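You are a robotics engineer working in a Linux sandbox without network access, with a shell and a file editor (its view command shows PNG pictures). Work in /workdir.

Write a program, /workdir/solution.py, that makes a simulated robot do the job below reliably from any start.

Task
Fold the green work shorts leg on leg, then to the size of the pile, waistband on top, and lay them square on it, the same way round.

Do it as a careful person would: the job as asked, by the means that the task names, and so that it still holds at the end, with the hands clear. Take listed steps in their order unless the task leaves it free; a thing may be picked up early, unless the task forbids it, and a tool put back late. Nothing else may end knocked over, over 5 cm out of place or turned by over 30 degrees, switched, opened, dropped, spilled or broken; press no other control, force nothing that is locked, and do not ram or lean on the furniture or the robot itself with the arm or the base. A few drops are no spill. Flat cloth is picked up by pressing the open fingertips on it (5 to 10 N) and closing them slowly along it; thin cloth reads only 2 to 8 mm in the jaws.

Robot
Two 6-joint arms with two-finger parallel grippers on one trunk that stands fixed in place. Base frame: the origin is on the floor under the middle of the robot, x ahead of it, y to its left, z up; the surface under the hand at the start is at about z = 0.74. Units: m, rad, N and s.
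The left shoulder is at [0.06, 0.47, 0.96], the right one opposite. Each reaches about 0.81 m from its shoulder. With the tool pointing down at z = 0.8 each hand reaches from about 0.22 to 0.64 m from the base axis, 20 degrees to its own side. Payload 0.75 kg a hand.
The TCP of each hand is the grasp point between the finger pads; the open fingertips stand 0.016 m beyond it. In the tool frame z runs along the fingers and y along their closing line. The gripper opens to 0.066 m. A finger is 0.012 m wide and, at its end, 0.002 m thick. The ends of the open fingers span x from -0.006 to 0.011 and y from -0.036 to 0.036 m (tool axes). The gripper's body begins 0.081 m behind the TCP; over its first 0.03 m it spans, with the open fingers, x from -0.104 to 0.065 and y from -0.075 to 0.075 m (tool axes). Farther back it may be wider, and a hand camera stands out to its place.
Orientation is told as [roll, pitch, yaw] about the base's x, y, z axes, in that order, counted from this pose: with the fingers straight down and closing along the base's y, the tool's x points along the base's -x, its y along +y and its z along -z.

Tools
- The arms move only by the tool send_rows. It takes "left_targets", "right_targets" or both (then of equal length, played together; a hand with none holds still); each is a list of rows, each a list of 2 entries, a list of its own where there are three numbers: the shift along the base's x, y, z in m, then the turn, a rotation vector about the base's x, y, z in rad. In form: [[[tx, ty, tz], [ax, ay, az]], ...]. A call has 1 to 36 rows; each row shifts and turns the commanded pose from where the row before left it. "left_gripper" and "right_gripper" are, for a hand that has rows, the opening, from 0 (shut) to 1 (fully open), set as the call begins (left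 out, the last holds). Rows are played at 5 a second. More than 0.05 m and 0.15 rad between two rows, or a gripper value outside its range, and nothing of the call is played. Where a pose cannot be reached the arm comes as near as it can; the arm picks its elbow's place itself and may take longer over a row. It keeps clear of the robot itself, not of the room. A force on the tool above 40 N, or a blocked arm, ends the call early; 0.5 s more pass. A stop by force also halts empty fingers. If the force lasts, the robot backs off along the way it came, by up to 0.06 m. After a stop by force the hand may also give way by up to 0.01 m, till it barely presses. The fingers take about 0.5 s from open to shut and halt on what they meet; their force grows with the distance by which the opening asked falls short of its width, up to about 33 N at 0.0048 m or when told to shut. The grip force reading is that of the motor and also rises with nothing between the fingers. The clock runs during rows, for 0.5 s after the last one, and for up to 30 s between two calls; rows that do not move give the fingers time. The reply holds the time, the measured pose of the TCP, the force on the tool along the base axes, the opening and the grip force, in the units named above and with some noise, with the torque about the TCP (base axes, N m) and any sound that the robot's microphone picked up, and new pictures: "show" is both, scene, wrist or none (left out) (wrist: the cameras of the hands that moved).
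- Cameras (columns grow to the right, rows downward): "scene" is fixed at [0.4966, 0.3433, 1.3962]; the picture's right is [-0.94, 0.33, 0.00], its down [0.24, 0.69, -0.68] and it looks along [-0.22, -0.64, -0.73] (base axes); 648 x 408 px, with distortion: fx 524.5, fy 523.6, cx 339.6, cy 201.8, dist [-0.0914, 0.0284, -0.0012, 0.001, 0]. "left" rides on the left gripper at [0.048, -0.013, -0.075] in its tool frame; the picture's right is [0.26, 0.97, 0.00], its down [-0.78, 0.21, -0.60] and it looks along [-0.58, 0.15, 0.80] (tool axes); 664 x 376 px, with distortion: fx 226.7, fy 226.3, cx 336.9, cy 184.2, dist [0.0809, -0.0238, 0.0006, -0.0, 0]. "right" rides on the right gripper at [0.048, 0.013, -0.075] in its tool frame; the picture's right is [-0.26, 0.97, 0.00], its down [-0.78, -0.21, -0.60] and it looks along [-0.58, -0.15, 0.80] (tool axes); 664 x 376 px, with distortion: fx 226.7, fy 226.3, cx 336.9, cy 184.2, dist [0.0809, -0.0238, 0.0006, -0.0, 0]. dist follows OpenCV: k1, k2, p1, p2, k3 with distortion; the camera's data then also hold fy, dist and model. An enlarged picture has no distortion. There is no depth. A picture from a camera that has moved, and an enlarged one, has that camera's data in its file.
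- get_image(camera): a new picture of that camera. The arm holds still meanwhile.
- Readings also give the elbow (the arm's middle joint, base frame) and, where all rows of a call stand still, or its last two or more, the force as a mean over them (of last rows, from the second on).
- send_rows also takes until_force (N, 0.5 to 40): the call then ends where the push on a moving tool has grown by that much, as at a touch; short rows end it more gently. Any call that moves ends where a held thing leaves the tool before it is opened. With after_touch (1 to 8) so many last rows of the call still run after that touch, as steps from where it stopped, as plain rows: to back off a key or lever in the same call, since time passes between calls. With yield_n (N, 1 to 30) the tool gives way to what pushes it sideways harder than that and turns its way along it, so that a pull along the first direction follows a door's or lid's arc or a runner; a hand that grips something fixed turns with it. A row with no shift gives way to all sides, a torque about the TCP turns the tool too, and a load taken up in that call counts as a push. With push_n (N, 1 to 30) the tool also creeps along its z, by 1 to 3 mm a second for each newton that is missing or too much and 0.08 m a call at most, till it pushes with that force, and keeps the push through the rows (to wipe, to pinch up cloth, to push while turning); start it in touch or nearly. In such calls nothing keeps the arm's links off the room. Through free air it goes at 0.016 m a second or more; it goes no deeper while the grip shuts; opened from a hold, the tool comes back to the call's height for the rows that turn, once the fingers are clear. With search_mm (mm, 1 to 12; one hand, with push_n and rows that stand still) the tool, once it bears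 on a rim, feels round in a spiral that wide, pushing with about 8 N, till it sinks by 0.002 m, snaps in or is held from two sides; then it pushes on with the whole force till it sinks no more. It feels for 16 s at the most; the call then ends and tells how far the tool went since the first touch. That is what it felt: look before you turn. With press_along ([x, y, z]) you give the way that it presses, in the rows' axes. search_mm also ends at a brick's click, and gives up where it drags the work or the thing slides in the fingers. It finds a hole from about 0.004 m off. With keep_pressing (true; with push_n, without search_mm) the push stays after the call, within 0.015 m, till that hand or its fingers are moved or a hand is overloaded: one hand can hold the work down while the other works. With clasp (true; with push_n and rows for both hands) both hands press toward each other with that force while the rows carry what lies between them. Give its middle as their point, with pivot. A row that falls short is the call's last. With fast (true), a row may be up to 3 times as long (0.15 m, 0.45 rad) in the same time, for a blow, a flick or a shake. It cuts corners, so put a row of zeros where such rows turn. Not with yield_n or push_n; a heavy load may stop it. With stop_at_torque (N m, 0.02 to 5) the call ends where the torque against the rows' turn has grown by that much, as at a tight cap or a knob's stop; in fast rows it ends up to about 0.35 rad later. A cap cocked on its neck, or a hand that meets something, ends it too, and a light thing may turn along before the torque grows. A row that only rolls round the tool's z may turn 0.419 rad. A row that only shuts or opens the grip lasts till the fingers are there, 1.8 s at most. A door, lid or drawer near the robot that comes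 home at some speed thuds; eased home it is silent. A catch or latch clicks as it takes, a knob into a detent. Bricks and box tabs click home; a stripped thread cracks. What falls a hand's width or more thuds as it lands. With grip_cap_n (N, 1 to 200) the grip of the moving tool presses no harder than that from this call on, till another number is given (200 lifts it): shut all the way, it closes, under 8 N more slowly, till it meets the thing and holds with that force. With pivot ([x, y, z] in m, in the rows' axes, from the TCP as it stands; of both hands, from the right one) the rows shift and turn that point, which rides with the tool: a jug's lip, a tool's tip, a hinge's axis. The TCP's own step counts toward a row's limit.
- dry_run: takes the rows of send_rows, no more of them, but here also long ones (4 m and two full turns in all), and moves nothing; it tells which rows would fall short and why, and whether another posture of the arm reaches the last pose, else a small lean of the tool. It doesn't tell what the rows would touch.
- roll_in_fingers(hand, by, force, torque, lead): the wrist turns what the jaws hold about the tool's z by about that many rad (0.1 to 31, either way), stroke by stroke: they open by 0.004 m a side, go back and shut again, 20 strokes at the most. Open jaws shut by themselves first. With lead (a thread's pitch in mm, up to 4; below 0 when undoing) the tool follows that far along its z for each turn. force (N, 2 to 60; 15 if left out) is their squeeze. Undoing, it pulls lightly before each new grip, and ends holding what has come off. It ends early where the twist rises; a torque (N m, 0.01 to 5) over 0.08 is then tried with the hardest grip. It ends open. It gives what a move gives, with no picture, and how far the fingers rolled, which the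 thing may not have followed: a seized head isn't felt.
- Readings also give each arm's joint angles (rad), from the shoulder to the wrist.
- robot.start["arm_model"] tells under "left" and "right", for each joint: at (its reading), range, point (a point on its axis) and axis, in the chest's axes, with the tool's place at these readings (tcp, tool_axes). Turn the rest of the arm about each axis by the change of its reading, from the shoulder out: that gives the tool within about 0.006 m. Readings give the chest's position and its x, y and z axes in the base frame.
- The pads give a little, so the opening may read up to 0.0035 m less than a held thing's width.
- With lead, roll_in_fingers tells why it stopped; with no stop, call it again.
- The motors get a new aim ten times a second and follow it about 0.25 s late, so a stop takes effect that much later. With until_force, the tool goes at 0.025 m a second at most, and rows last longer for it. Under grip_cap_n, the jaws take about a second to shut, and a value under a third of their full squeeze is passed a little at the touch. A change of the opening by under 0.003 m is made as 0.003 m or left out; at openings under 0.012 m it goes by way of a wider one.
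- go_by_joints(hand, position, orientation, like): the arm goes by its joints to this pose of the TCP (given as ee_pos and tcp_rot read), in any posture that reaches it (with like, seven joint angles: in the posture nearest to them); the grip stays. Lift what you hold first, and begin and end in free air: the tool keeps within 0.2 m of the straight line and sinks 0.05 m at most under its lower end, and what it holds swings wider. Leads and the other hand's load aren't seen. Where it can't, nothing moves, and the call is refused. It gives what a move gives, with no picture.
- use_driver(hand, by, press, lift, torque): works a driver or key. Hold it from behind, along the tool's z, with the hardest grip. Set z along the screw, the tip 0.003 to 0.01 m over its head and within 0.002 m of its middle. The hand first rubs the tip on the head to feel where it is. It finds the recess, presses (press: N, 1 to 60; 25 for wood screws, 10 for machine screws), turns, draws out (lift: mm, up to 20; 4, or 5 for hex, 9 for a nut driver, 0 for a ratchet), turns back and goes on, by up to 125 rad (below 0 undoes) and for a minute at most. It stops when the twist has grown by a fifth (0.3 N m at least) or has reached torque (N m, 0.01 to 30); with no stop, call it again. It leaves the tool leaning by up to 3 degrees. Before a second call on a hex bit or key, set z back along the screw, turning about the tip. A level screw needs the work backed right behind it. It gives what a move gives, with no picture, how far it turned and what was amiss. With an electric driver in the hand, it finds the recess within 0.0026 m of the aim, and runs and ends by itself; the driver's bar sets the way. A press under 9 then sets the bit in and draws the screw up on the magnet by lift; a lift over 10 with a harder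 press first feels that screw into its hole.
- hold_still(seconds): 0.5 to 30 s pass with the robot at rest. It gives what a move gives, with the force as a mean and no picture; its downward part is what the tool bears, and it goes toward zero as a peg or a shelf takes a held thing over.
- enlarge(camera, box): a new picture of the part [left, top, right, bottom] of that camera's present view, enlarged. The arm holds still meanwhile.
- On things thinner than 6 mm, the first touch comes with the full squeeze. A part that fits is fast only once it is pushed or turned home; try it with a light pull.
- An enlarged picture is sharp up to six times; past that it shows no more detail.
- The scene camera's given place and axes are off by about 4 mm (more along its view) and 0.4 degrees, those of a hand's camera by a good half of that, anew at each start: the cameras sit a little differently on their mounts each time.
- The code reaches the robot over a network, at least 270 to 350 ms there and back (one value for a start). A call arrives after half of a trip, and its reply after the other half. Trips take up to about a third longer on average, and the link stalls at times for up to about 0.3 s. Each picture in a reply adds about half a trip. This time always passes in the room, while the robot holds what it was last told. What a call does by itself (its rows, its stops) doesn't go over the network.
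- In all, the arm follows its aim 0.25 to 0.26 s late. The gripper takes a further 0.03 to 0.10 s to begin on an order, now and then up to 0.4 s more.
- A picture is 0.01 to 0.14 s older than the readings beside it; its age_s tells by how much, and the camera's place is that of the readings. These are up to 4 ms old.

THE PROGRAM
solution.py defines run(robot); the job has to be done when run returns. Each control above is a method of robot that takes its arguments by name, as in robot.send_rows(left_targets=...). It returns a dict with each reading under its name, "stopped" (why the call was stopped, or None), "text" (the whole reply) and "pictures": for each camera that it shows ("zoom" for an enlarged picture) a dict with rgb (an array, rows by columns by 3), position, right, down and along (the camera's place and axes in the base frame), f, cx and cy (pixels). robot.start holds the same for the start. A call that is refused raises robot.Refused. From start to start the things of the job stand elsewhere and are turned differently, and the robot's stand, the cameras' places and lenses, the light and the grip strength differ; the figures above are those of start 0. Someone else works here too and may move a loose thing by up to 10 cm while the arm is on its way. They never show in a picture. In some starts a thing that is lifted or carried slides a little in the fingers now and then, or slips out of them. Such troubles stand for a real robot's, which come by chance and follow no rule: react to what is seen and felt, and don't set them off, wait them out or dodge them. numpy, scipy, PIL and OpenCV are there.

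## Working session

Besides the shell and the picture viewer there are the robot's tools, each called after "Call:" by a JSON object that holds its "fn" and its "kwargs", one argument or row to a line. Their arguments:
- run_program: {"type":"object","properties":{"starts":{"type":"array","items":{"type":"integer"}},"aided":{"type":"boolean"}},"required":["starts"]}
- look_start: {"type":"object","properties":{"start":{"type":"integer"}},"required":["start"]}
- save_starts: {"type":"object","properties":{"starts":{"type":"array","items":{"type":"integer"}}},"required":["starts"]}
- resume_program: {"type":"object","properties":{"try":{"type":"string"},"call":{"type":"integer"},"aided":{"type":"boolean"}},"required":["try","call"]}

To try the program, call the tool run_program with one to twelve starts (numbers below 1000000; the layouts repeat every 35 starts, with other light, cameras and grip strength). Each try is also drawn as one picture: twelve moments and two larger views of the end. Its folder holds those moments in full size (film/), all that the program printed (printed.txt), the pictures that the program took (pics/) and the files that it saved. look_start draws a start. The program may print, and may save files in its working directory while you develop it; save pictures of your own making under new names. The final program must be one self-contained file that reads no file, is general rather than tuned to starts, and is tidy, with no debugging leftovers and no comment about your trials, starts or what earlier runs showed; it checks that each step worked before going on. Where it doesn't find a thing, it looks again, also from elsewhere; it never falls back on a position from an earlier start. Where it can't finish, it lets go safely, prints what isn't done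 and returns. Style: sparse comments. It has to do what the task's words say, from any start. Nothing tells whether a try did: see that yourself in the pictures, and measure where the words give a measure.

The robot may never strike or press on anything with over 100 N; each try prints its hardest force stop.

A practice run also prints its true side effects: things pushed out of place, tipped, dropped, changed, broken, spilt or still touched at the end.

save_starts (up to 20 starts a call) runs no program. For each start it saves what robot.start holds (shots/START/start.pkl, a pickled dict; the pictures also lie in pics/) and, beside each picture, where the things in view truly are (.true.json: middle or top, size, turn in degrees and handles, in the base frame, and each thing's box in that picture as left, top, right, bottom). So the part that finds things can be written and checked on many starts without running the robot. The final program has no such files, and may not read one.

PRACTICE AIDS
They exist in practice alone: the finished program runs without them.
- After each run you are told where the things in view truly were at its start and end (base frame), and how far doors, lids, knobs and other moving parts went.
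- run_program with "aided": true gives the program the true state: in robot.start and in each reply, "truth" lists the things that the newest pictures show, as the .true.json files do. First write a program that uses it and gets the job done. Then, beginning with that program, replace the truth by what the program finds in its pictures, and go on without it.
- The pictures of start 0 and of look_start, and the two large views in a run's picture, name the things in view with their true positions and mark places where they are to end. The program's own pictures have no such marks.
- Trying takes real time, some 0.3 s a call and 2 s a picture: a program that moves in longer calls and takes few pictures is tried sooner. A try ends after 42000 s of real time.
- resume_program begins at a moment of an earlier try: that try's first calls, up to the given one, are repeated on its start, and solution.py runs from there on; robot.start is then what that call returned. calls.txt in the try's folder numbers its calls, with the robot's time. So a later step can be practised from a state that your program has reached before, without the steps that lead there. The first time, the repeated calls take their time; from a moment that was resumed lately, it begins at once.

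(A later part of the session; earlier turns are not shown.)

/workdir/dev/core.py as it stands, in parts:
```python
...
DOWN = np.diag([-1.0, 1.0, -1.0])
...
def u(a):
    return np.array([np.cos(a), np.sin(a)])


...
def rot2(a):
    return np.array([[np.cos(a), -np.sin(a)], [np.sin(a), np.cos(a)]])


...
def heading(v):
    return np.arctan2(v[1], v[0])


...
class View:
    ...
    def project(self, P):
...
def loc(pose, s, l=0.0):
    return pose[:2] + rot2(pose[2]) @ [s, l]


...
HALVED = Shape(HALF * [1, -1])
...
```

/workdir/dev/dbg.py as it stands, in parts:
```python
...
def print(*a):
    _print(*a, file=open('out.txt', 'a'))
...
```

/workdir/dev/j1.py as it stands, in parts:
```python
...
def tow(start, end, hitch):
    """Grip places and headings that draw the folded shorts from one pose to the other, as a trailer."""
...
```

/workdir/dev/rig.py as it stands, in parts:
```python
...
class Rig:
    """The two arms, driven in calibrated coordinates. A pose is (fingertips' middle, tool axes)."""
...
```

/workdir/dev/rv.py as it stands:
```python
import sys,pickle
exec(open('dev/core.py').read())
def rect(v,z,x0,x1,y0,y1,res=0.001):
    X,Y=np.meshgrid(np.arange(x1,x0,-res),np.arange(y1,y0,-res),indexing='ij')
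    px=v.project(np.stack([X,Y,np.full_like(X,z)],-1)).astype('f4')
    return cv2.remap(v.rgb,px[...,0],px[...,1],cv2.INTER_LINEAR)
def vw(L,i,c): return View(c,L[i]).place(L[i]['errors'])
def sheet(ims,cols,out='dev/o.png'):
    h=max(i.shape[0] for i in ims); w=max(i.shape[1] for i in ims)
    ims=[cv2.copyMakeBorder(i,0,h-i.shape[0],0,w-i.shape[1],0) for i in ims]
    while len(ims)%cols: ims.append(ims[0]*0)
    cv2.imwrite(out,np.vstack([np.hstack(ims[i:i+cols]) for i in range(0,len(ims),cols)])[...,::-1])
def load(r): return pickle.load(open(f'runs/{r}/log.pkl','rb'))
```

View /workdir/dev/o.png

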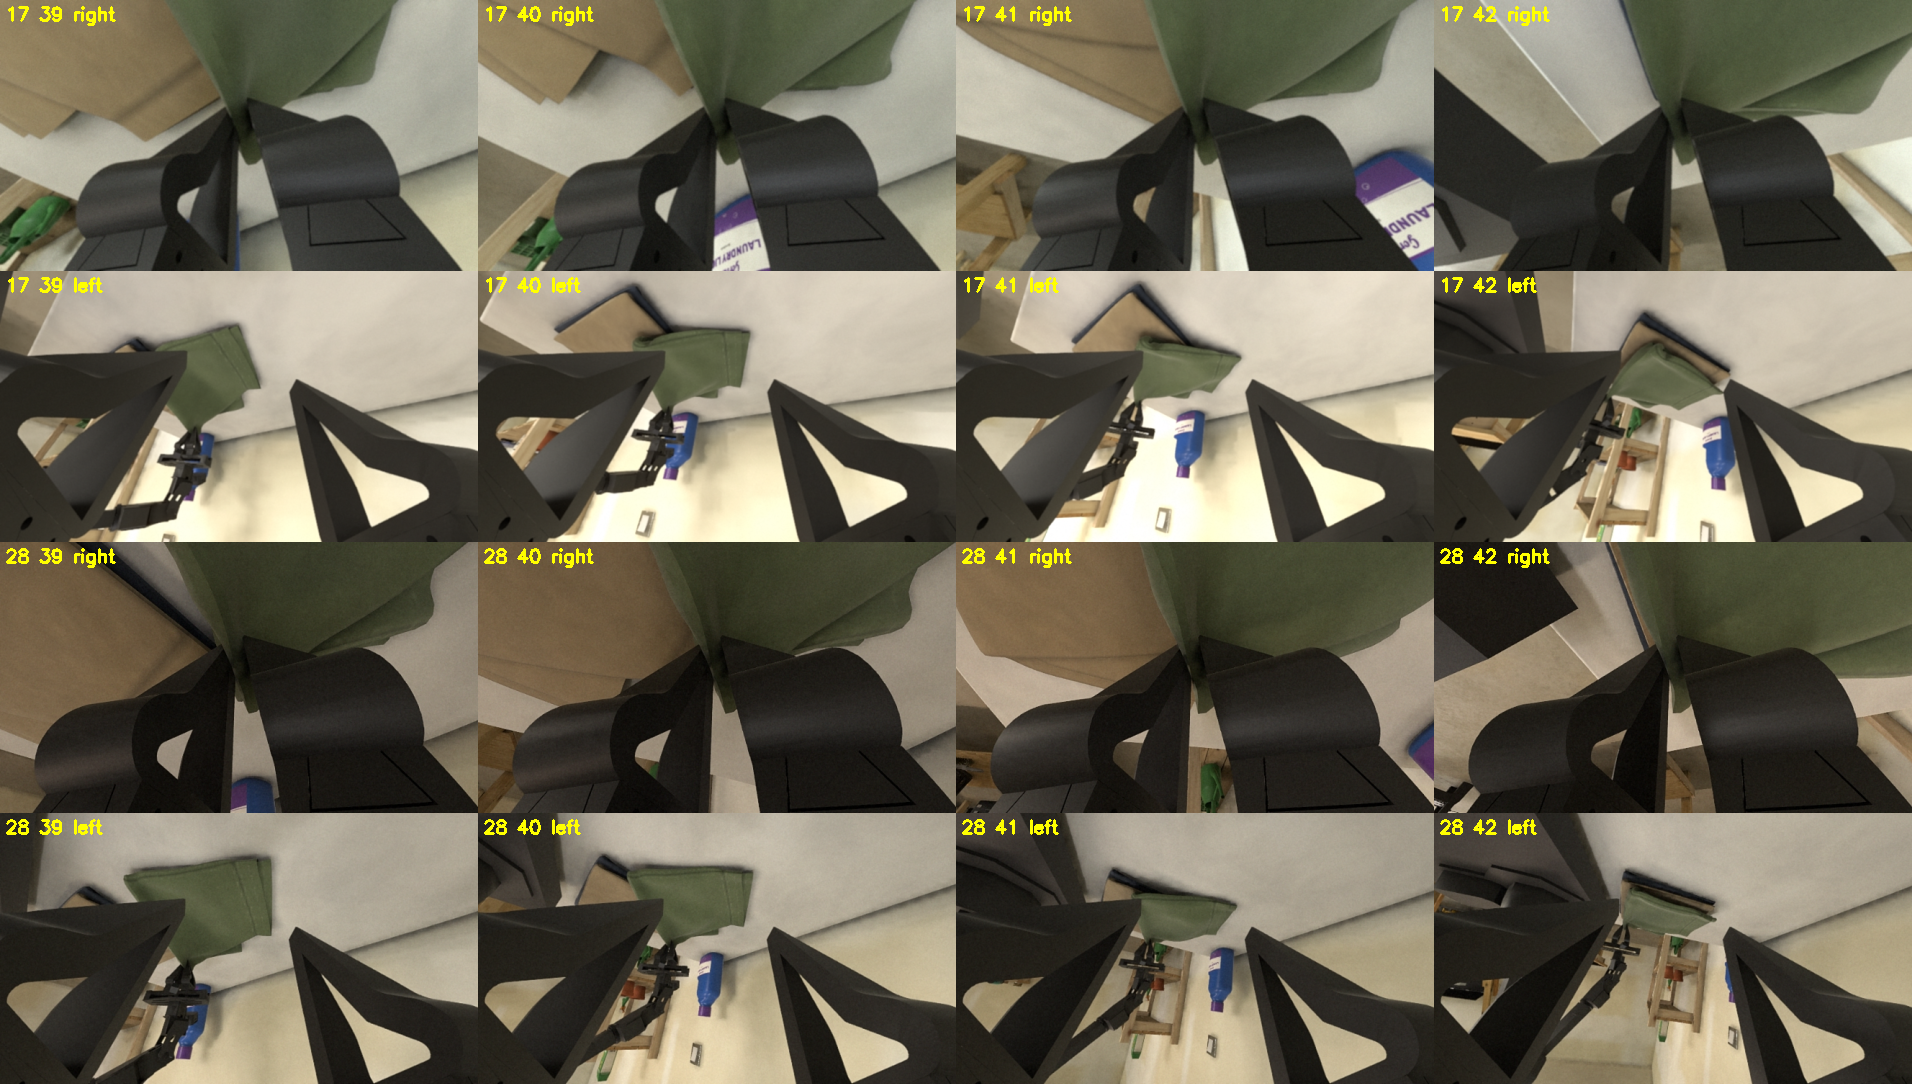

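```bash
cd /workdir; cat > /tmp/a6.py <<'E'
exec(open('dev/rv.py').read())
L=load('016_start19')
for i in range(len(L)):
    T=L[i].get('truth') or []
    if L[i]['pictures'] and (i<3 or i>34): print(i,L[i]['t'],[(t['name'][:6],t['centre'],t.get('yaw')) for t in T if not t['name'].startswith('green')], L[i]['right_ft_force'])
E
python3 /tmp/a6.py; tail -22 runs/016_start19/out.txt | cut -c1-200; cat runs/016_start19/printed.txt | tail -5
```

```text
0 2.4 [('folded', [0.594, -0.417, 0.748], -100.0), ('folded', [0.611, -0.426, 0.764], -98.0)] [13.0, 17.1, 1.6]
1 5.8 [('folded', [0.611, -0.426, 0.764], -98.0), ('folded', [0.594, -0.417, 0.748], -100.0)] [-1.0, 1.3, -7.8]
36 99.0 [('folded', [0.594, -0.417, 0.748], -100.0), ('folded', [0.611, -0.426, 0.764], -98.0)] [6.9, 7.0, 0.5]
37 102.7 [('folded', [0.594, -0.417, 0.748], -100.0), ('folded', [0.611, -0.426, 0.764], -98.0)] [5.8, 5.7, 0.2]
38 106.2 [('folded', [0.611, -0.426, 0.764], -98.0), ('folded', [0.594, -0.417, 0.748], -100.0), ('laundr', [0.85, -0.57, 0.881], -82.0), ('lid', [0.85, -0.57, 1.006], -82.0)] [-22.6, -5.9, 1.3]
39 109.1 [('laundr', [0.85, -0.57, 0.881], -82.0), ('folded', [0.611, -0.426, 0.764], -98.0), ('folded', [0.594, -0.417, 0.748], -100.0), ('lid', [0.85, -0.57, 1.006], -82.0)] [-17.2, -1.9, 2.6]
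40 111.9 [('laundr', [0.85, -0.57, 0.881], -82.0), ('folded', [0.602, -0.428, 0.764], -104.0), ('folded', [0.592, -0.417, 0.748], -103.0), ('lid', [0.85, -0.57, 1.006], -82.0)] [12.3, 0.6, -3.9]
41 115.4 [('folded', [0.523, -0.378, 0.748], -158.0), ('folded', [0.511, -0.383, 0.764], -168.0), ('laundr', [0.85, -0.57, 0.881], -82.0), ('lid', [0.85, -0.57, 1.006], -82.0)] [14.5, -2.2, -4.1]
44 122.0 [('folded', [0.511, -0.382, 0.764], -168.0), ('lid', [0.85, -0.57, 1.006], -82.0), ('folded', [0.523, -0.378, 0.748], -158.0), ('laundr', [0.85, -0.57, 0.881], -82.0)] [-23.3, -0.8, -10.9]
45 125.8 [('folded', [0.511, -0.382, 0.764], -168.0), ('folded', [0.523, -0.378, 0.748], -158.0), ('laundr', [0.85, -0.57, 0.881], -82.0)] [-2.1, -1.4, 1.4]
    l [ 0.361 -0.041  0.997] [-30.1  36.2   0.8] err [ 1. -3. -3.] [-1.   1.5 -0. ] F [-5.5, 15.4, -3.4] Tx 0.28 w 0.0657
    T [[0.86, -0.199, 0.741], [0.895, -0.249, 0.741], [0.842, -0.139, 0.75], [0.802, -0.13, 0.743]] neck [0.659, -0.079, 0.765] top 0.84 open 0.29
[41 lay_on_pile<run] t=111.9 wall=2434  
    r [ 0.733 -0.503  0.784] [-32.9  20.1  13.7] err [ -8.  10. -30.] [ 0.3  1.7 -0.1] F [12.3, 0.6, -3.9] Tx 0.08 w 0.0068
    l [ 0.361 -0.103  0.995] [-34.   38.4   0.8] err [ 1. -3. -5.] [-1.3  1.6 -0.4] F [-7.3, 19.4, -4.7] Tx 0.08 w 0.0657
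    T [[0.889, -0.384, 0.743], [0.886, -0.438, 0.741], [0.908, -0.327, 0.744], [0.882, -0.294, 0.742]] neck [0.795, -0.172, 0.764] top 0.804 open 0.29
[42 lay_on_pile<run] t=115.4 wall=2705  
    r [ 0.48  -0.498  0.789] [-98.    1.2  -0.5] err [-2.  3. -8.] [ 0.5 -1.2  0.2] F [14.5, -2.2, -4.1] Tx 0.29 w 0.0051
    l [ 0.36  -0.106  0.974] [-52.   33.1   1.2] err [  0.  -6. -26.] [-1.4  3.4  0.1] F [6.5, -16.0, 2.5] Tx -0.15 w 0.0657
    T [[0.621, -0.624, 0.748], [0.57, -0.626, 0.741], [0.688, -0.619, 0.744], [0.711, -0.591, 0.744]] neck [0.811, -0.477, 0.761] top 0.811 open 0.29
[43 stay<lay_on_pile] t=117.3 wall=2864  
    r [ 0.478 -0.496  0.787] [-98.    1.4  -0.6] err [ -4.   4. -10.] [ 0.6 -1.4  0.2] F [11.6, -1.5, -3.2] Tx 0.36 w 0.0524
[44 rise<lay_on_pile] t=118.8 wall=2925  
    r [ 0.478 -0.496  0.882] [-98.2   1.4  -1.1] err [ -4.   4. -15.] [ 1.1 -1.3  0.3] F [-1.5, -0.7, -7.7] Tx -0.29 w 0.0525
[45 look<lay_on_pile] t=122.0 wall=2932  
    r [ 0.587 -0.423  1.037] [-9.5  2.7  6.2] err [ 3.  3. -3.] [-0.8 -0.1  0.9] F [-23.3, -0.8, -10.9] Tx -0.02 w 0.066
    l [0.364 0.142 0.99 ] [-59.6  -2.7   0.3] err [  4.  -8. -10.] [-0.2  2.7 -0.4] F [10.3, -11.8, 1.1] Tx -0.02 w 0.0657
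    T [[0.621, -0.624, 0.749], [0.57, -0.627, 0.741], [0.688, -0.619, 0.744], [0.712, -0.591, 0.744]] neck [0.811, -0.477, 0.761] top 0.802 open 0.29
[46 look<lay_on_pile] t=125.8 wall=2939  
    r [ 0.608 -0.334  1.036] [ 73.9  -1.8 -13.2] err [ 2.  4. -4.] [-2.5 -0.4  0.1] F [-2.1, -1.4, 1.4] Tx -0.31 w 0.066
    l [0.363 0.143 0.99 ] [-59.5  -2.7   0.3] err [  3.  -7. -10.] [-0.2  2.7 -0.5] F [7.0, -8.1, -0.6] Tx 0.03 w 0.0657
    T [[0.621, -0.624, 0.749], [0.57, -0.627, 0.741], [0.688, -0.619, 0.744], [0.712, -0.591, 0.744]] neck [0.811, -0.477, 0.761] top 0.802 open 0.29
```

View /workdir/runs/016_start19/film.png

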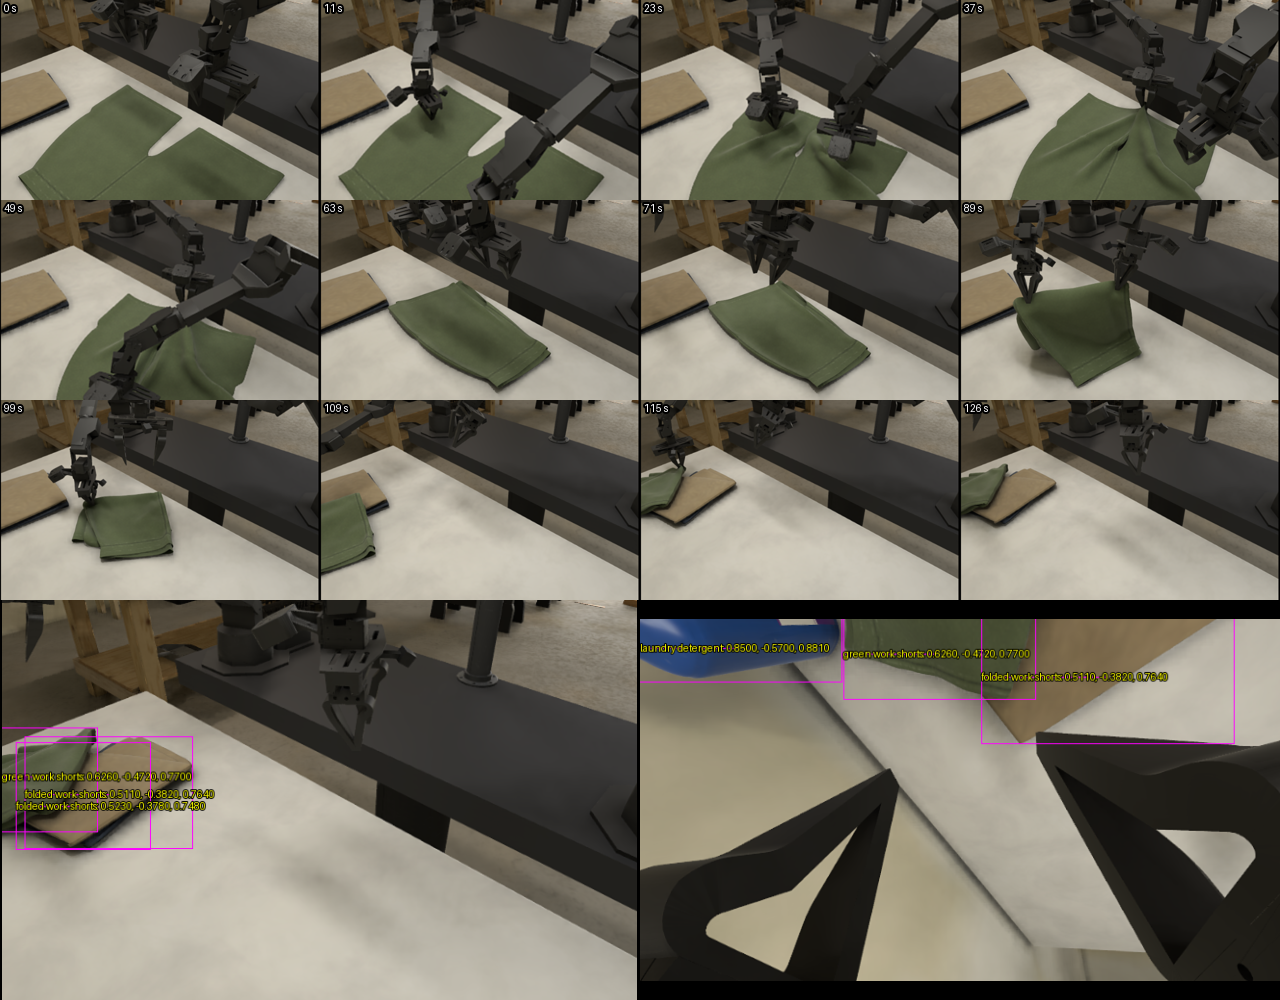

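```bash
cd /workdir; cat > dev/an.py <<'E'
exec(open('dev/rv.py').read()); exec(open('dev/rig.py').read())
import re
np.set_printoptions(precision=3,suppress=True,linewidth=220,legacy='1.25')
def idx(r,tag):
    return [int(m.group(1))-1 for m in re.finditer(r'^\[(\d+) '+tag, open(f'runs/{r}/out.txt').read(), re.M)]
def notes(r,tag):
    return [eval('['+re.sub(r'(?<=[\]\d}e]) (?=[\[\d\-{N\'a-z])',', ',l[len(tag)+4:].strip()).replace('pile','"pile"')+']') for l in open(f'runs/{r}/out.txt') if l.startswith('== '+tag+' ')]
def pose(L,i,h):
    g=Rig.__new__(Rig); g.errors=L[i]['errors']; g.now=L[i]; return g.pose(h)
def tr(L,i,name='green'):
    for t in L[i].get('truth') or []:
        if t['name'].startswith(name) and (name=='green' or t['centre'][2]>0.757): return t
def angs(R):
    a = np.degrees(Rot.from_matrix(R @ DOWN).as_euler('ZXY')); return np.array([a[0], -a[2], a[1]]).round(1)
class Top:
    def __init__(s,views,p,z,s0,s1,l0,l1,res=0.001):
        s.p,s.res,s.s1,s.l1=np.array(p),res,s1,l1
        S,Lt=np.meshgrid(np.arange(s1,s0,-res),np.arange(l1,l0,-res),indexing='ij')
        P=s.p[:2]+np.stack([S,Lt],-1)@rot2(p[2]).T
        ims=[]
        for v in views:
            px=v.project(np.dstack([P,np.full_like(S,z)])).astype('f4')
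            im=cv2.remap(v.rgb,px[...,0],px[...,1],cv2.INTER_LINEAR).astype('f4')
            d=np.linalg.norm(P-v.o[:2],axis=2)
            ok=cv2.erode((cv2.blur(im,(5,5))[...,1]>55).astype('u1'),np.ones((9,9),'u1')) if len(views)>1 else 1
            ims.append((im,ok*np.exp(-d/0.02)+1e-20))
        s.im=(sum(i*w[...,None] for i,w in ims)/sum(w for i,w in ims)[...,None]).astype('u1').copy()
    def px(s,q):
        q=(np.array(q)[...,:2]-s.p[:2])@rot2(s.p[2]); return np.stack([(s.l1-q[...,1])/s.res,(s.s1-q[...,0])/s.res],-1).round().astype('i4')
    def poly(s,shape,p=None,c=(255,0,0)):
        p=s.p if p is None else np.array(p); cv2.polylines(s.im,[s.px(p[:2]+shape.polygon@rot2(p[2]).T)],True,c,1)
    def dot(s,q,c=(255,255,0)): cv2.circle(s.im,tuple(int(x) for x in s.px(q)),3,c,-1)
    def text(s,t): cv2.putText(s.im,str(t),(5,20),0,0.6,(255,255,0),2)
E
cat > /tmp/a7.py <<'E'
exec(open('dev/an.py').read())
ims=[]
for n in sys.argv[2:]:
    r=sys.argv[1]+'_start'+n; L=load(r)
    h=notes(r,'halved')[0]; p=np.array(h[0]); I=idx(r,'look<find_halved')
    T=Top([vw(L,i,'left') for i in I]+[vw(L,I[0],'right')],p,0.752,-0.04,0.52,-0.37,0.05)
    T.poly(HALVED); t=tr(L,I[0])
    for q in t['own_corners']+[t['neck']]: T.dot(q)
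    for q in notes(r,'across')[0][:2]: T.dot(q,(0,0,255))
    f=lambda q:((np.array(q)[...,:2]-p[:2])@rot2(p[2]))
    print(n,f(t['own_corners']).round(3).tolist(),f(t['neck']),np.array(t['own_corners'])[:,2],t['neck'][2])
    T.text(n); ims.append(T.im)
sheet(ims,4)
E
python3 /tmp/a7.py 016 17 31 10 0 28 26 19 16
```

```text
17 [[0.001, -0.297], [0.002, -0.311], [0.481, -0.197], [0.479, -0.183]] [ 0.478 -0.002] [0.741 0.762 0.759 0.746] 0.755
31 [[0.006, -0.291], [-0.003, -0.311], [0.477, -0.199], [0.471, -0.162]] [ 0.466 -0.006] [0.741 0.755 0.747 0.742] 0.766
10 [[0.004, -0.305], [-0.005, -0.311], [0.475, -0.202], [0.467, -0.175]] [ 0.468 -0.008] [0.742 0.747 0.757 0.745] 0.754
0 [[-0.003, -0.29], [0.001, -0.313], [0.474, -0.196], [0.468, -0.172]] [ 0.468 -0.002] [0.741 0.755 0.754 0.741] 0.752
28 [[-0.005, -0.294], [-0.006, -0.307], [0.474, -0.196], [0.467, -0.178]] [ 0.467 -0.003] [0.741 0.766 0.762 0.741] 0.749
26 [[-0.002, -0.276], [0.016, -0.313], [0.484, -0.192], [0.474, -0.18]] [0.474 0.001] [0.741 0.752 0.764 0.745] 0.753
19 [[-0.011, -0.279], [0.004, -0.315], [0.477, -0.196], [0.465, -0.177]] [ 0.472 -0.006] [0.741 0.755 0.766 0.749] 0.757
16 [[-0.006, -0.3], [0.005, -0.313], [0.477, -0.189], [0.469, -0.198]] [ 0.474 -0.015] [0.741 0.767 0.762 0.742] 0.745
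```

View /workdir/dev/o.png

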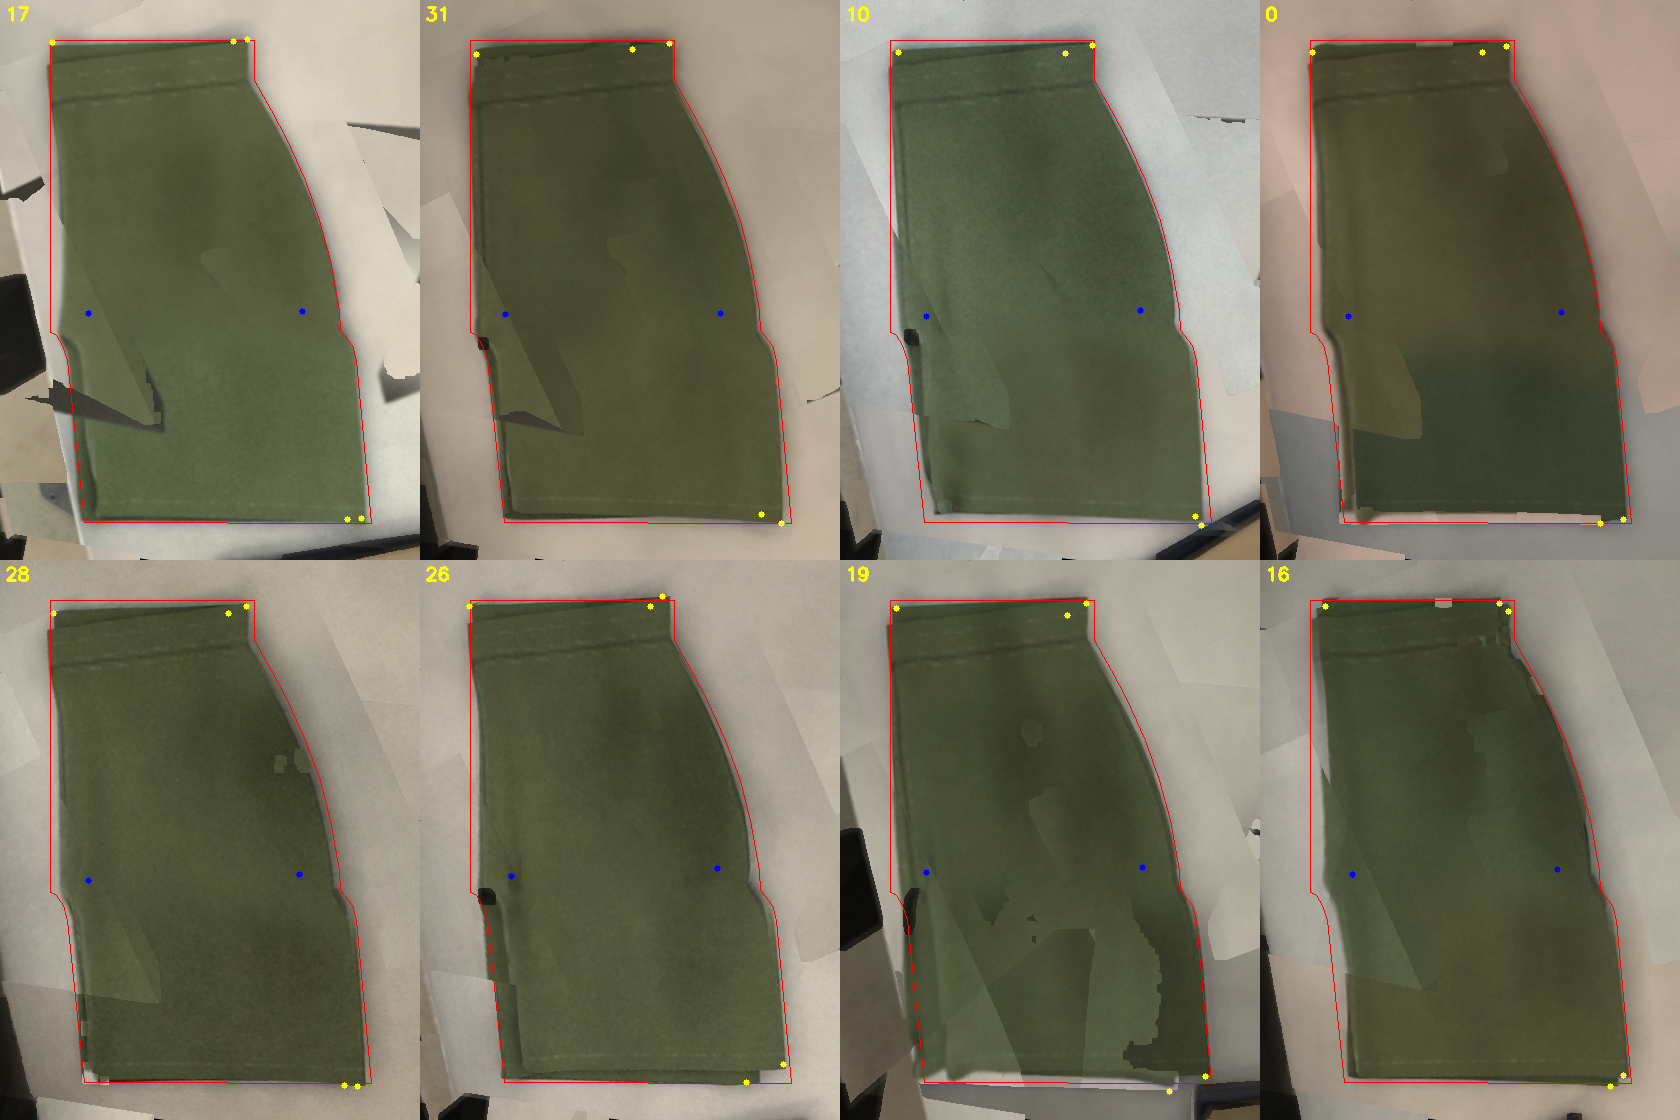

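```bash
cd /workdir; cat > /tmp/a8.py <<'E'
exec(open('dev/an.py').read())
ims=[]
for n in ['17','31','0']:
    r='016_start'+n; L=load(r)
    t=tr(L,0); oc=np.array(t['own_corners']); print(n,t['neck'],np.linalg.norm(oc[0]-oc[1])/2,np.linalg.norm(oc[2]-oc[3])/2,np.linalg.norm(oc[:2].mean(0)-oc[2:].mean(0)),np.linalg.norm(oc[:2].mean(0)-t['neck']))
    i=idx(r,'hover<fold_legs')[0]; j=idx(r,'stay<pinch')[1]
    ims+= [L[i]['pictures']['left']['rgb'],L[j]['pictures']['left']['rgb'],L[j+1]['pictures']['left']['rgb']]
sheet(ims,3)
E
python3 /tmp/a8.py
```

```text
17 [0.76, 0.12, 0.742] 0.317 0.19651081395180267 0.4795159017175552 0.4800166663773248
31 [0.66, 0.02, 0.742] 0.317 0.19651017785346386 0.479015918315874 0.4800166663773249
0 [0.71, -0.08, 0.742] 0.317 0.19651017785346386 0.4790159183158739 0.4800166663773248
```

View /workdir/dev/o.png

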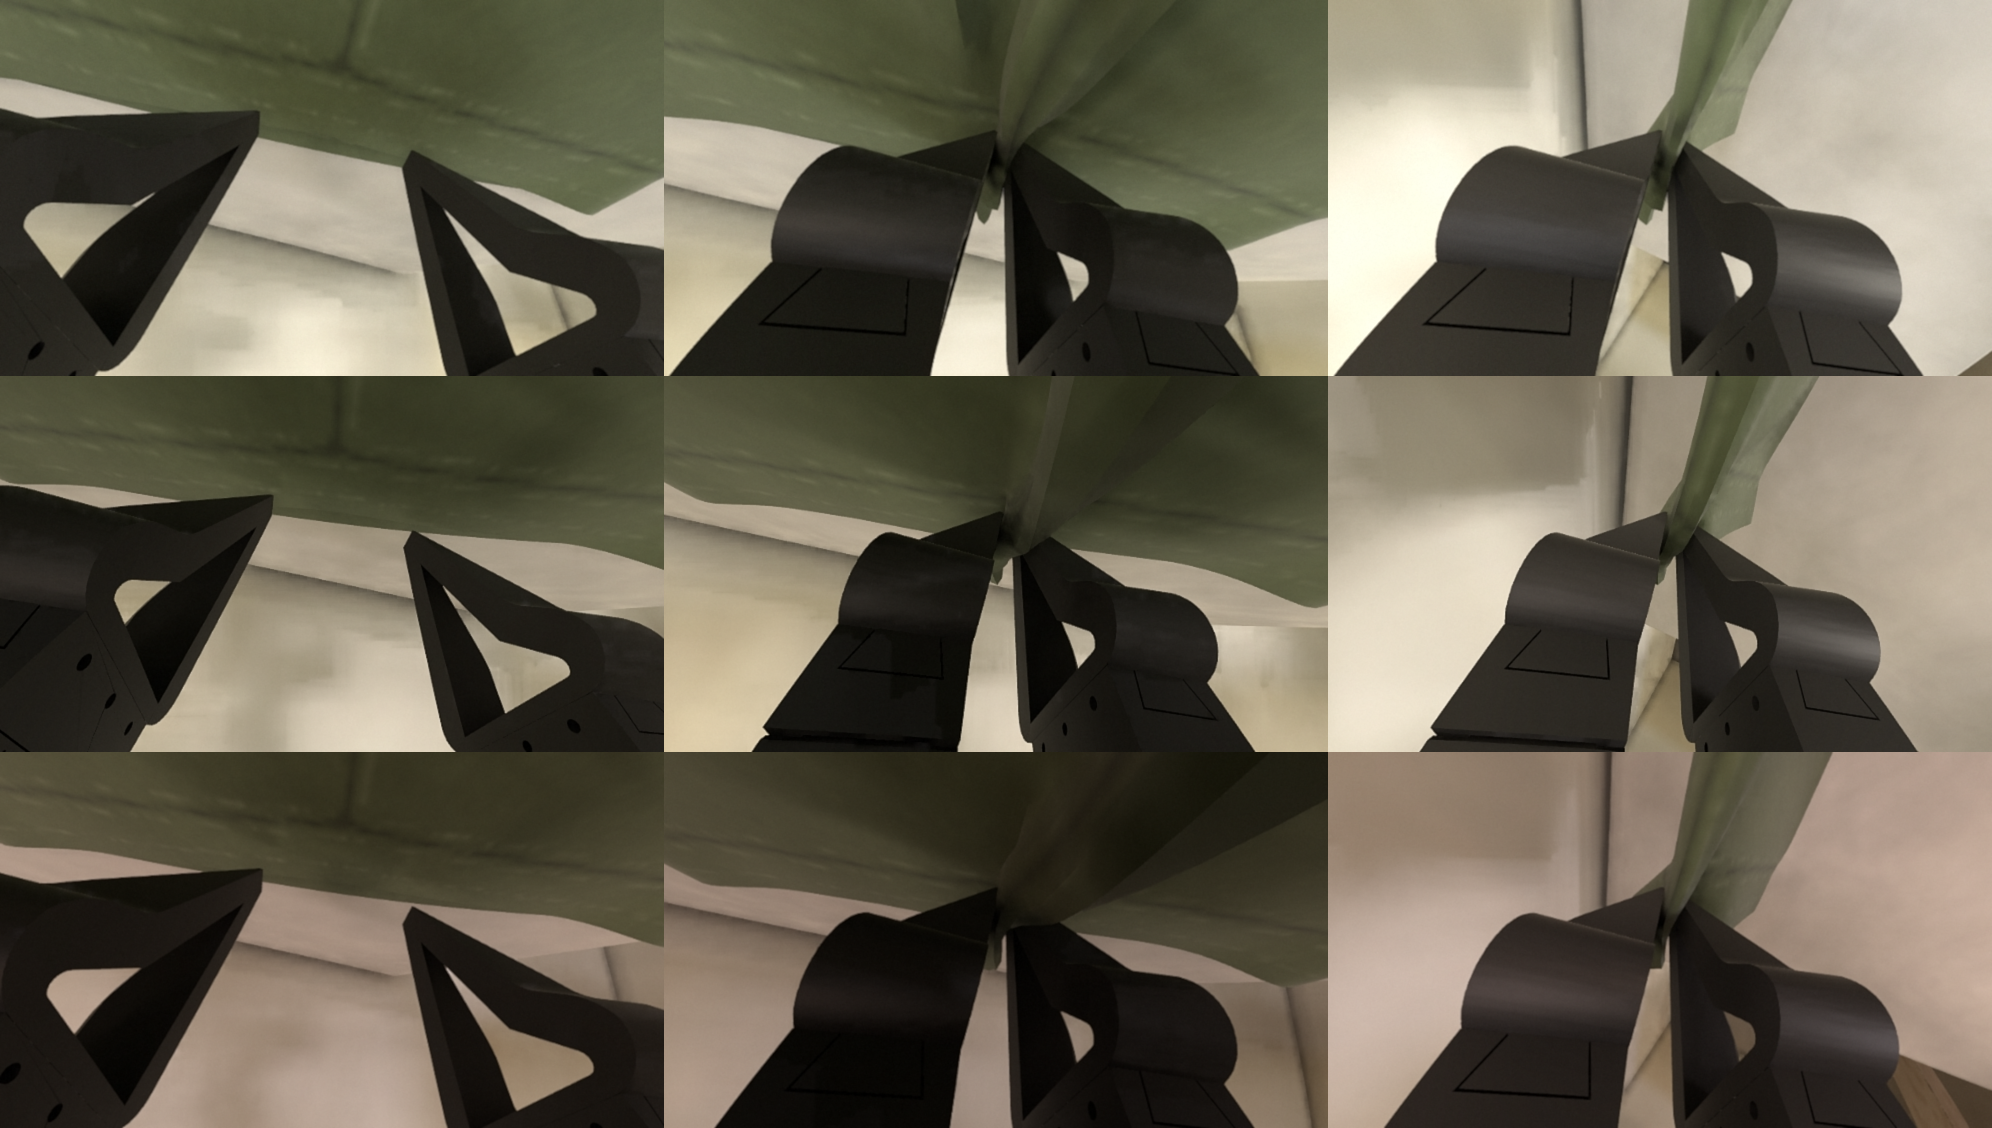

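```bash
cd /workdir; cat > /tmp/a9.py <<'E'
exec(open('dev/an.py').read())
def fit(a,b):
    a,b=np.array(a),np.array(b); ca,cb=a.mean(0),b.mean(0); H=(a-ca).T@(b-cb); t=np.arctan2(H[0,1]-H[1,0],H[0,0]+H[1,1]); return t,cb-rot2(t)@ca
for n in sys.argv[2:]:
    r=sys.argv[1]+'_start'+n; L=load(r)
    p=np.array(notes(r,'halved')[0][0]); I=idx(r,'look<find_halved'); t=tr(L,I[0])
    f=lambda q:((np.array(q)[...,:2]-p[:2])@rot2(p[2]))
    h=f(t['own_corners']+[t['neck']])
    j=idx(r,'stay<pinch')[2]; A,B=f(pose(L,j,'left')[0]),f(pose(L,j,'right')[0])
    print('##',n,'A',A,'B',B,'w',L[j]['left_width'],L[j]['right_width'],'half: hem',h[0],h[1],'neck',h[4])
    for name,i in (('laid',idx(r,'look<find_package')[-1]),('end',len(L)-1)):
        t=tr(L,i); e=np.array(t['own_corners']+[t['neck']])[:,:2]
        a,c=fit(e[[2,3,4,4]],h[[2,3,4,4]]); e=e@rot2(a).T+c; C=np.array(t['corners'])[:,:2]@rot2(a).T+c
        C=C[np.argsort(C[:,0])][:2]; C=C[np.argsort(C[:,1])]
        print('   ',name,'hem',e[0],e[1],'dl',(e[:2,1]-h[:2,1]),'waist',e[2],e[3],'neck',e[4],'fold',C[0],C[1],'hitch',rot2(a)@pose(L,i,'right')[0][:2]+c if name=='laid' else '')
E
python3 /tmp/a9.py 016 17 31 10 0 28 26 19
```

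```text
## 17 A [ 0.204 -0.041] B [ 0.215 -0.254] w 0.0078 0.007 half: hem [ 0.001 -0.297] [ 0.002 -0.311] neck [ 0.478 -0.002]
    laid hem [ 0.406 -0.291] [ 0.385 -0.294] dl [0.006 0.017] waist [ 0.482 -0.197] [ 0.478 -0.182] neck [ 0.478 -0.002] fold [ 0.228 -0.292] [ 0.225 -0.007] hitch [ 0.236 -0.246]
    end hem [ 0.41 -0.29] [ 0.391 -0.295] dl [0.008 0.017] waist [ 0.481 -0.198] [ 0.479 -0.181] neck [ 0.478 -0.002] fold [ 0.207 -0.283] [ 0.218 -0.014] hitch 
## 31 A [ 0.205 -0.038] B [ 0.213 -0.252] w 0.007 0.0086 half: hem [ 0.006 -0.291] [-0.003 -0.311] neck [ 0.466 -0.006]
    laid hem [ 0.402 -0.285] [ 0.389 -0.306] dl [0.005 0.006] waist [ 0.474 -0.198] [ 0.474 -0.159] neck [ 0.466 -0.008] fold [ 0.222 -0.298] [ 0.207 -0.014] hitch [ 0.23  -0.253]
    end hem [ 0.398 -0.287] [ 0.394 -0.3  ] dl [0.003 0.011] waist [ 0.475 -0.198] [ 0.473 -0.16 ] neck [ 0.466 -0.007] fold [ 0.22  -0.304] [ 0.201 -0.018] hitch 
## 10 A [ 0.201 -0.039] B [ 0.217 -0.252] w 0.0072 0.0083 half: hem [ 0.004 -0.305] [-0.005 -0.311] neck [ 0.468 -0.008]
    laid hem [ 0.394 -0.285] [ 0.384 -0.291] dl [0.02 0.02] waist [ 0.471 -0.203] [ 0.472 -0.172] neck [ 0.467 -0.01 ] fold [ 0.217 -0.288] [0.207 0.   ] hitch [ 0.225 -0.245]
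    end hem [ 0.395 -0.284] [ 0.394 -0.281] dl [0.021 0.029] waist [ 0.473 -0.203] [ 0.47 -0.17] neck [ 0.467 -0.011] fold [ 0.204 -0.289] [ 0.199 -0.004] hitch 
## 0 A [ 0.201 -0.042] B [ 0.214 -0.253] w 0.009 0.0067 half: hem [-0.003 -0.29 ] [ 0.001 -0.313] neck [ 0.468 -0.002]
    laid hem [ 0.412 -0.26 ] [ 0.384 -0.285] dl [0.031 0.028] waist [ 0.474 -0.194] [ 0.467 -0.176] neck [ 0.468 -0.001] fold [ 0.218 -0.282] [ 0.2   -0.007] hitch [ 0.227 -0.244]
    end hem [ 0.412 -0.26 ] [ 0.393 -0.278] dl [0.031 0.035] waist [ 0.473 -0.195] [ 0.469 -0.176] neck [ 0.468 -0.001] fold [ 0.211 -0.284] [ 0.196 -0.006] hitch 
## 28 A [ 0.195 -0.043] B [ 0.213 -0.251] w 0.0077 0.0077 half: hem [-0.005 -0.294] [-0.006 -0.307] neck [ 0.467 -0.003]
    laid hem [ 0.385 -0.285] [ 0.365 -0.303] dl [0.01  0.003] waist [ 0.472 -0.191] [ 0.469 -0.18 ] neck [ 0.467 -0.005] fold [ 0.212 -0.294] [ 0.198 -0.009] hitch [ 0.228 -0.249]
    end hem [ 0.399 -0.279] [ 0.383 -0.293] dl [0.016 0.014] waist [ 0.472 -0.195] [ 0.469 -0.178] neck [ 0.467 -0.004] fold [ 0.211 -0.293] [ 0.192 -0.015] hitch 
## 26 A [ 0.201 -0.044] B [ 0.219 -0.248] w 0.0078 0.007 half: hem [-0.002 -0.276] [ 0.016 -0.313] neck [0.474 0.001]
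    laid hem [ 0.424 -0.266] [ 0.389 -0.286] dl [0.01  0.027] waist [ 0.48  -0.192] [ 0.478 -0.179] neck [0.474 0.001] fold [ 0.221 -0.276] [ 0.209 -0.005] hitch [ 0.231 -0.244]
    end hem [ 0.425 -0.266] [ 0.394 -0.28 ] dl [0.01  0.033] waist [ 0.48  -0.193] [ 0.478 -0.178] neck [0.474 0.001] fold [ 0.221 -0.281] [ 0.208 -0.004] hitch 
## 19 A [ 0.205 -0.041] B [ 0.22  -0.256] w 0.0071 0.0084 half: hem [-0.011 -0.279] [ 0.004 -0.315] neck [ 0.472 -0.006]
    laid hem [ 0.398 -0.253] [ 0.392 -0.291] dl [0.026 0.024] waist [ 0.474 -0.203] [ 0.469 -0.162] neck [ 0.471 -0.01 ] fold [ 0.217 -0.279] [ 0.211 -0.005] hitch [ 0.23  -0.247]
    end hem [ 0.425 -0.247] [ 0.388 -0.283] dl [0.032 0.032] waist [ 0.472 -0.199] [ 0.472 -0.163] neck [ 0.471 -0.012] fold [ 0.221 -0.282] [ 0.216 -0.005] hitch 
```

```bash
cd /workdir; cat > /tmp/a10.py <<'E'
exec(open('dev/an.py').read()); exec(open('dev/j1.py').read())
from scipy.optimize import least_squares
data=[]
for n in '17 31 10 0 28 26'.split():
    r='016_start'+n; L=load(r)
    pk=np.array(notes(r,'package')[0][0]); pile=np.array(notes(r,'halved')[0][4]); hitch=np.array(notes(r,'tow')[0][0])
    pl,an=tow(pk,np.r_[loc(pile,-0.003),pile[2]],hitch)
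    I=idx(r,'look<find_package')[-1:]+idx(r,'lay_on_pile<run')[:4]
    tips=np.array([pose(L,i,'right')[0] for i in I]); 
    def ang(i):
        t=tr(L,i); q=np.array(t['own_corners'][2:]+[t['neck']]*2)[:,:2]; return q
    path=np.vstack([tips[0,:2],pl]); k=[0,6,10,13,16]
    off=tips[:,:2]-path[k]; path=path+np.c_[np.interp(np.arange(17),k,off[:,0]),np.interp(np.arange(17),k,off[:,1])]
    b=np.array([np.mean([heading(q-tips[j,:2]) for q in ang(i)]) for j,i in enumerate(I)])
    print(n,'pk angle',np.degrees(pk[2]).round(1),'bearing',np.degrees(b).round(1),'pile',[tr(L,i,'folded') and (tr(L,i,'folded')['centre'][:2],tr(L,i,'folded')['yaw']) for i in (1,len(L)-1)])
    data.append((path,b))
def sim(path,a,Ln):
    out=[a]
    for p,q in zip(path,path[1:]):
        for _ in range(10):
            d=(q-p)/10; a=a-(d@u(a+np.pi/2))/Ln
        out.append(a)
    return np.array(out)[[0,6,10,13,16]]
def res(x): return np.concatenate([np.degrees(sim(p,b[0]+x[0],x[1])-x[0]-b)[1:] for p,b in data])
s=least_squares(res,[0.3,0.22]); print(np.degrees(s.x[0]),s.x[1]); print(res(s.x).reshape(-1,4).round(1))
def res2(x): return np.concatenate([[np.degrees(sim(p,b[0]+x[0],x[1])-x[0]-b)[1]] for p,b in data])
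E
python3 /tmp/a10.py
```

```text
17 pk angle 50.4 bearing [ 77.8 101.4  88.7  59.1  13.2] pile [([0.472, -0.42], -92.0), ([0.472, -0.42], -92.0)]
31 pk angle 52.3 bearing [ 80.6 100.1  81.6  48.7   0.9] pile [([0.438, -0.55], -106.0), ([0.438, -0.55], -106.0)]
10 pk angle 51.6 bearing [ 79.3 109.2  94.9  71.4  34.7] pile [([0.548, -0.414], -73.0), ([0.548, -0.414], -73.0)]
0 pk angle 51.0 bearing [ 78.4 106.8  86.1  53.3   4.6] pile [([0.515, -0.634], -100.0), ([0.515, -0.634], -100.0)]
28 pk angle 50.3 bearing [77.8 83.1 67.4 41.2 11.3] pile [([0.352, -0.577], -97.0), ([0.352, -0.577], -97.0)]
26 pk angle 51.4 bearing [76.7 89.2 72.  49.3 21.6] pile [([0.39, -0.453], -90.0), ([0.39, -0.453], -90.0)]
21.55786129825116 0.1867452761794264
[[ 1.3  1.7  1.3 -1.3]
 [-3.9  0.7  0.9 -2.8]
 [-0.5  4.5  2.8  0.2]
 [-4.9  3.6  4.9 -0.2]
 [-3.7 -1.5  3.   0.5]
 [-5.1  0.1 -0.  -5. ]]
```

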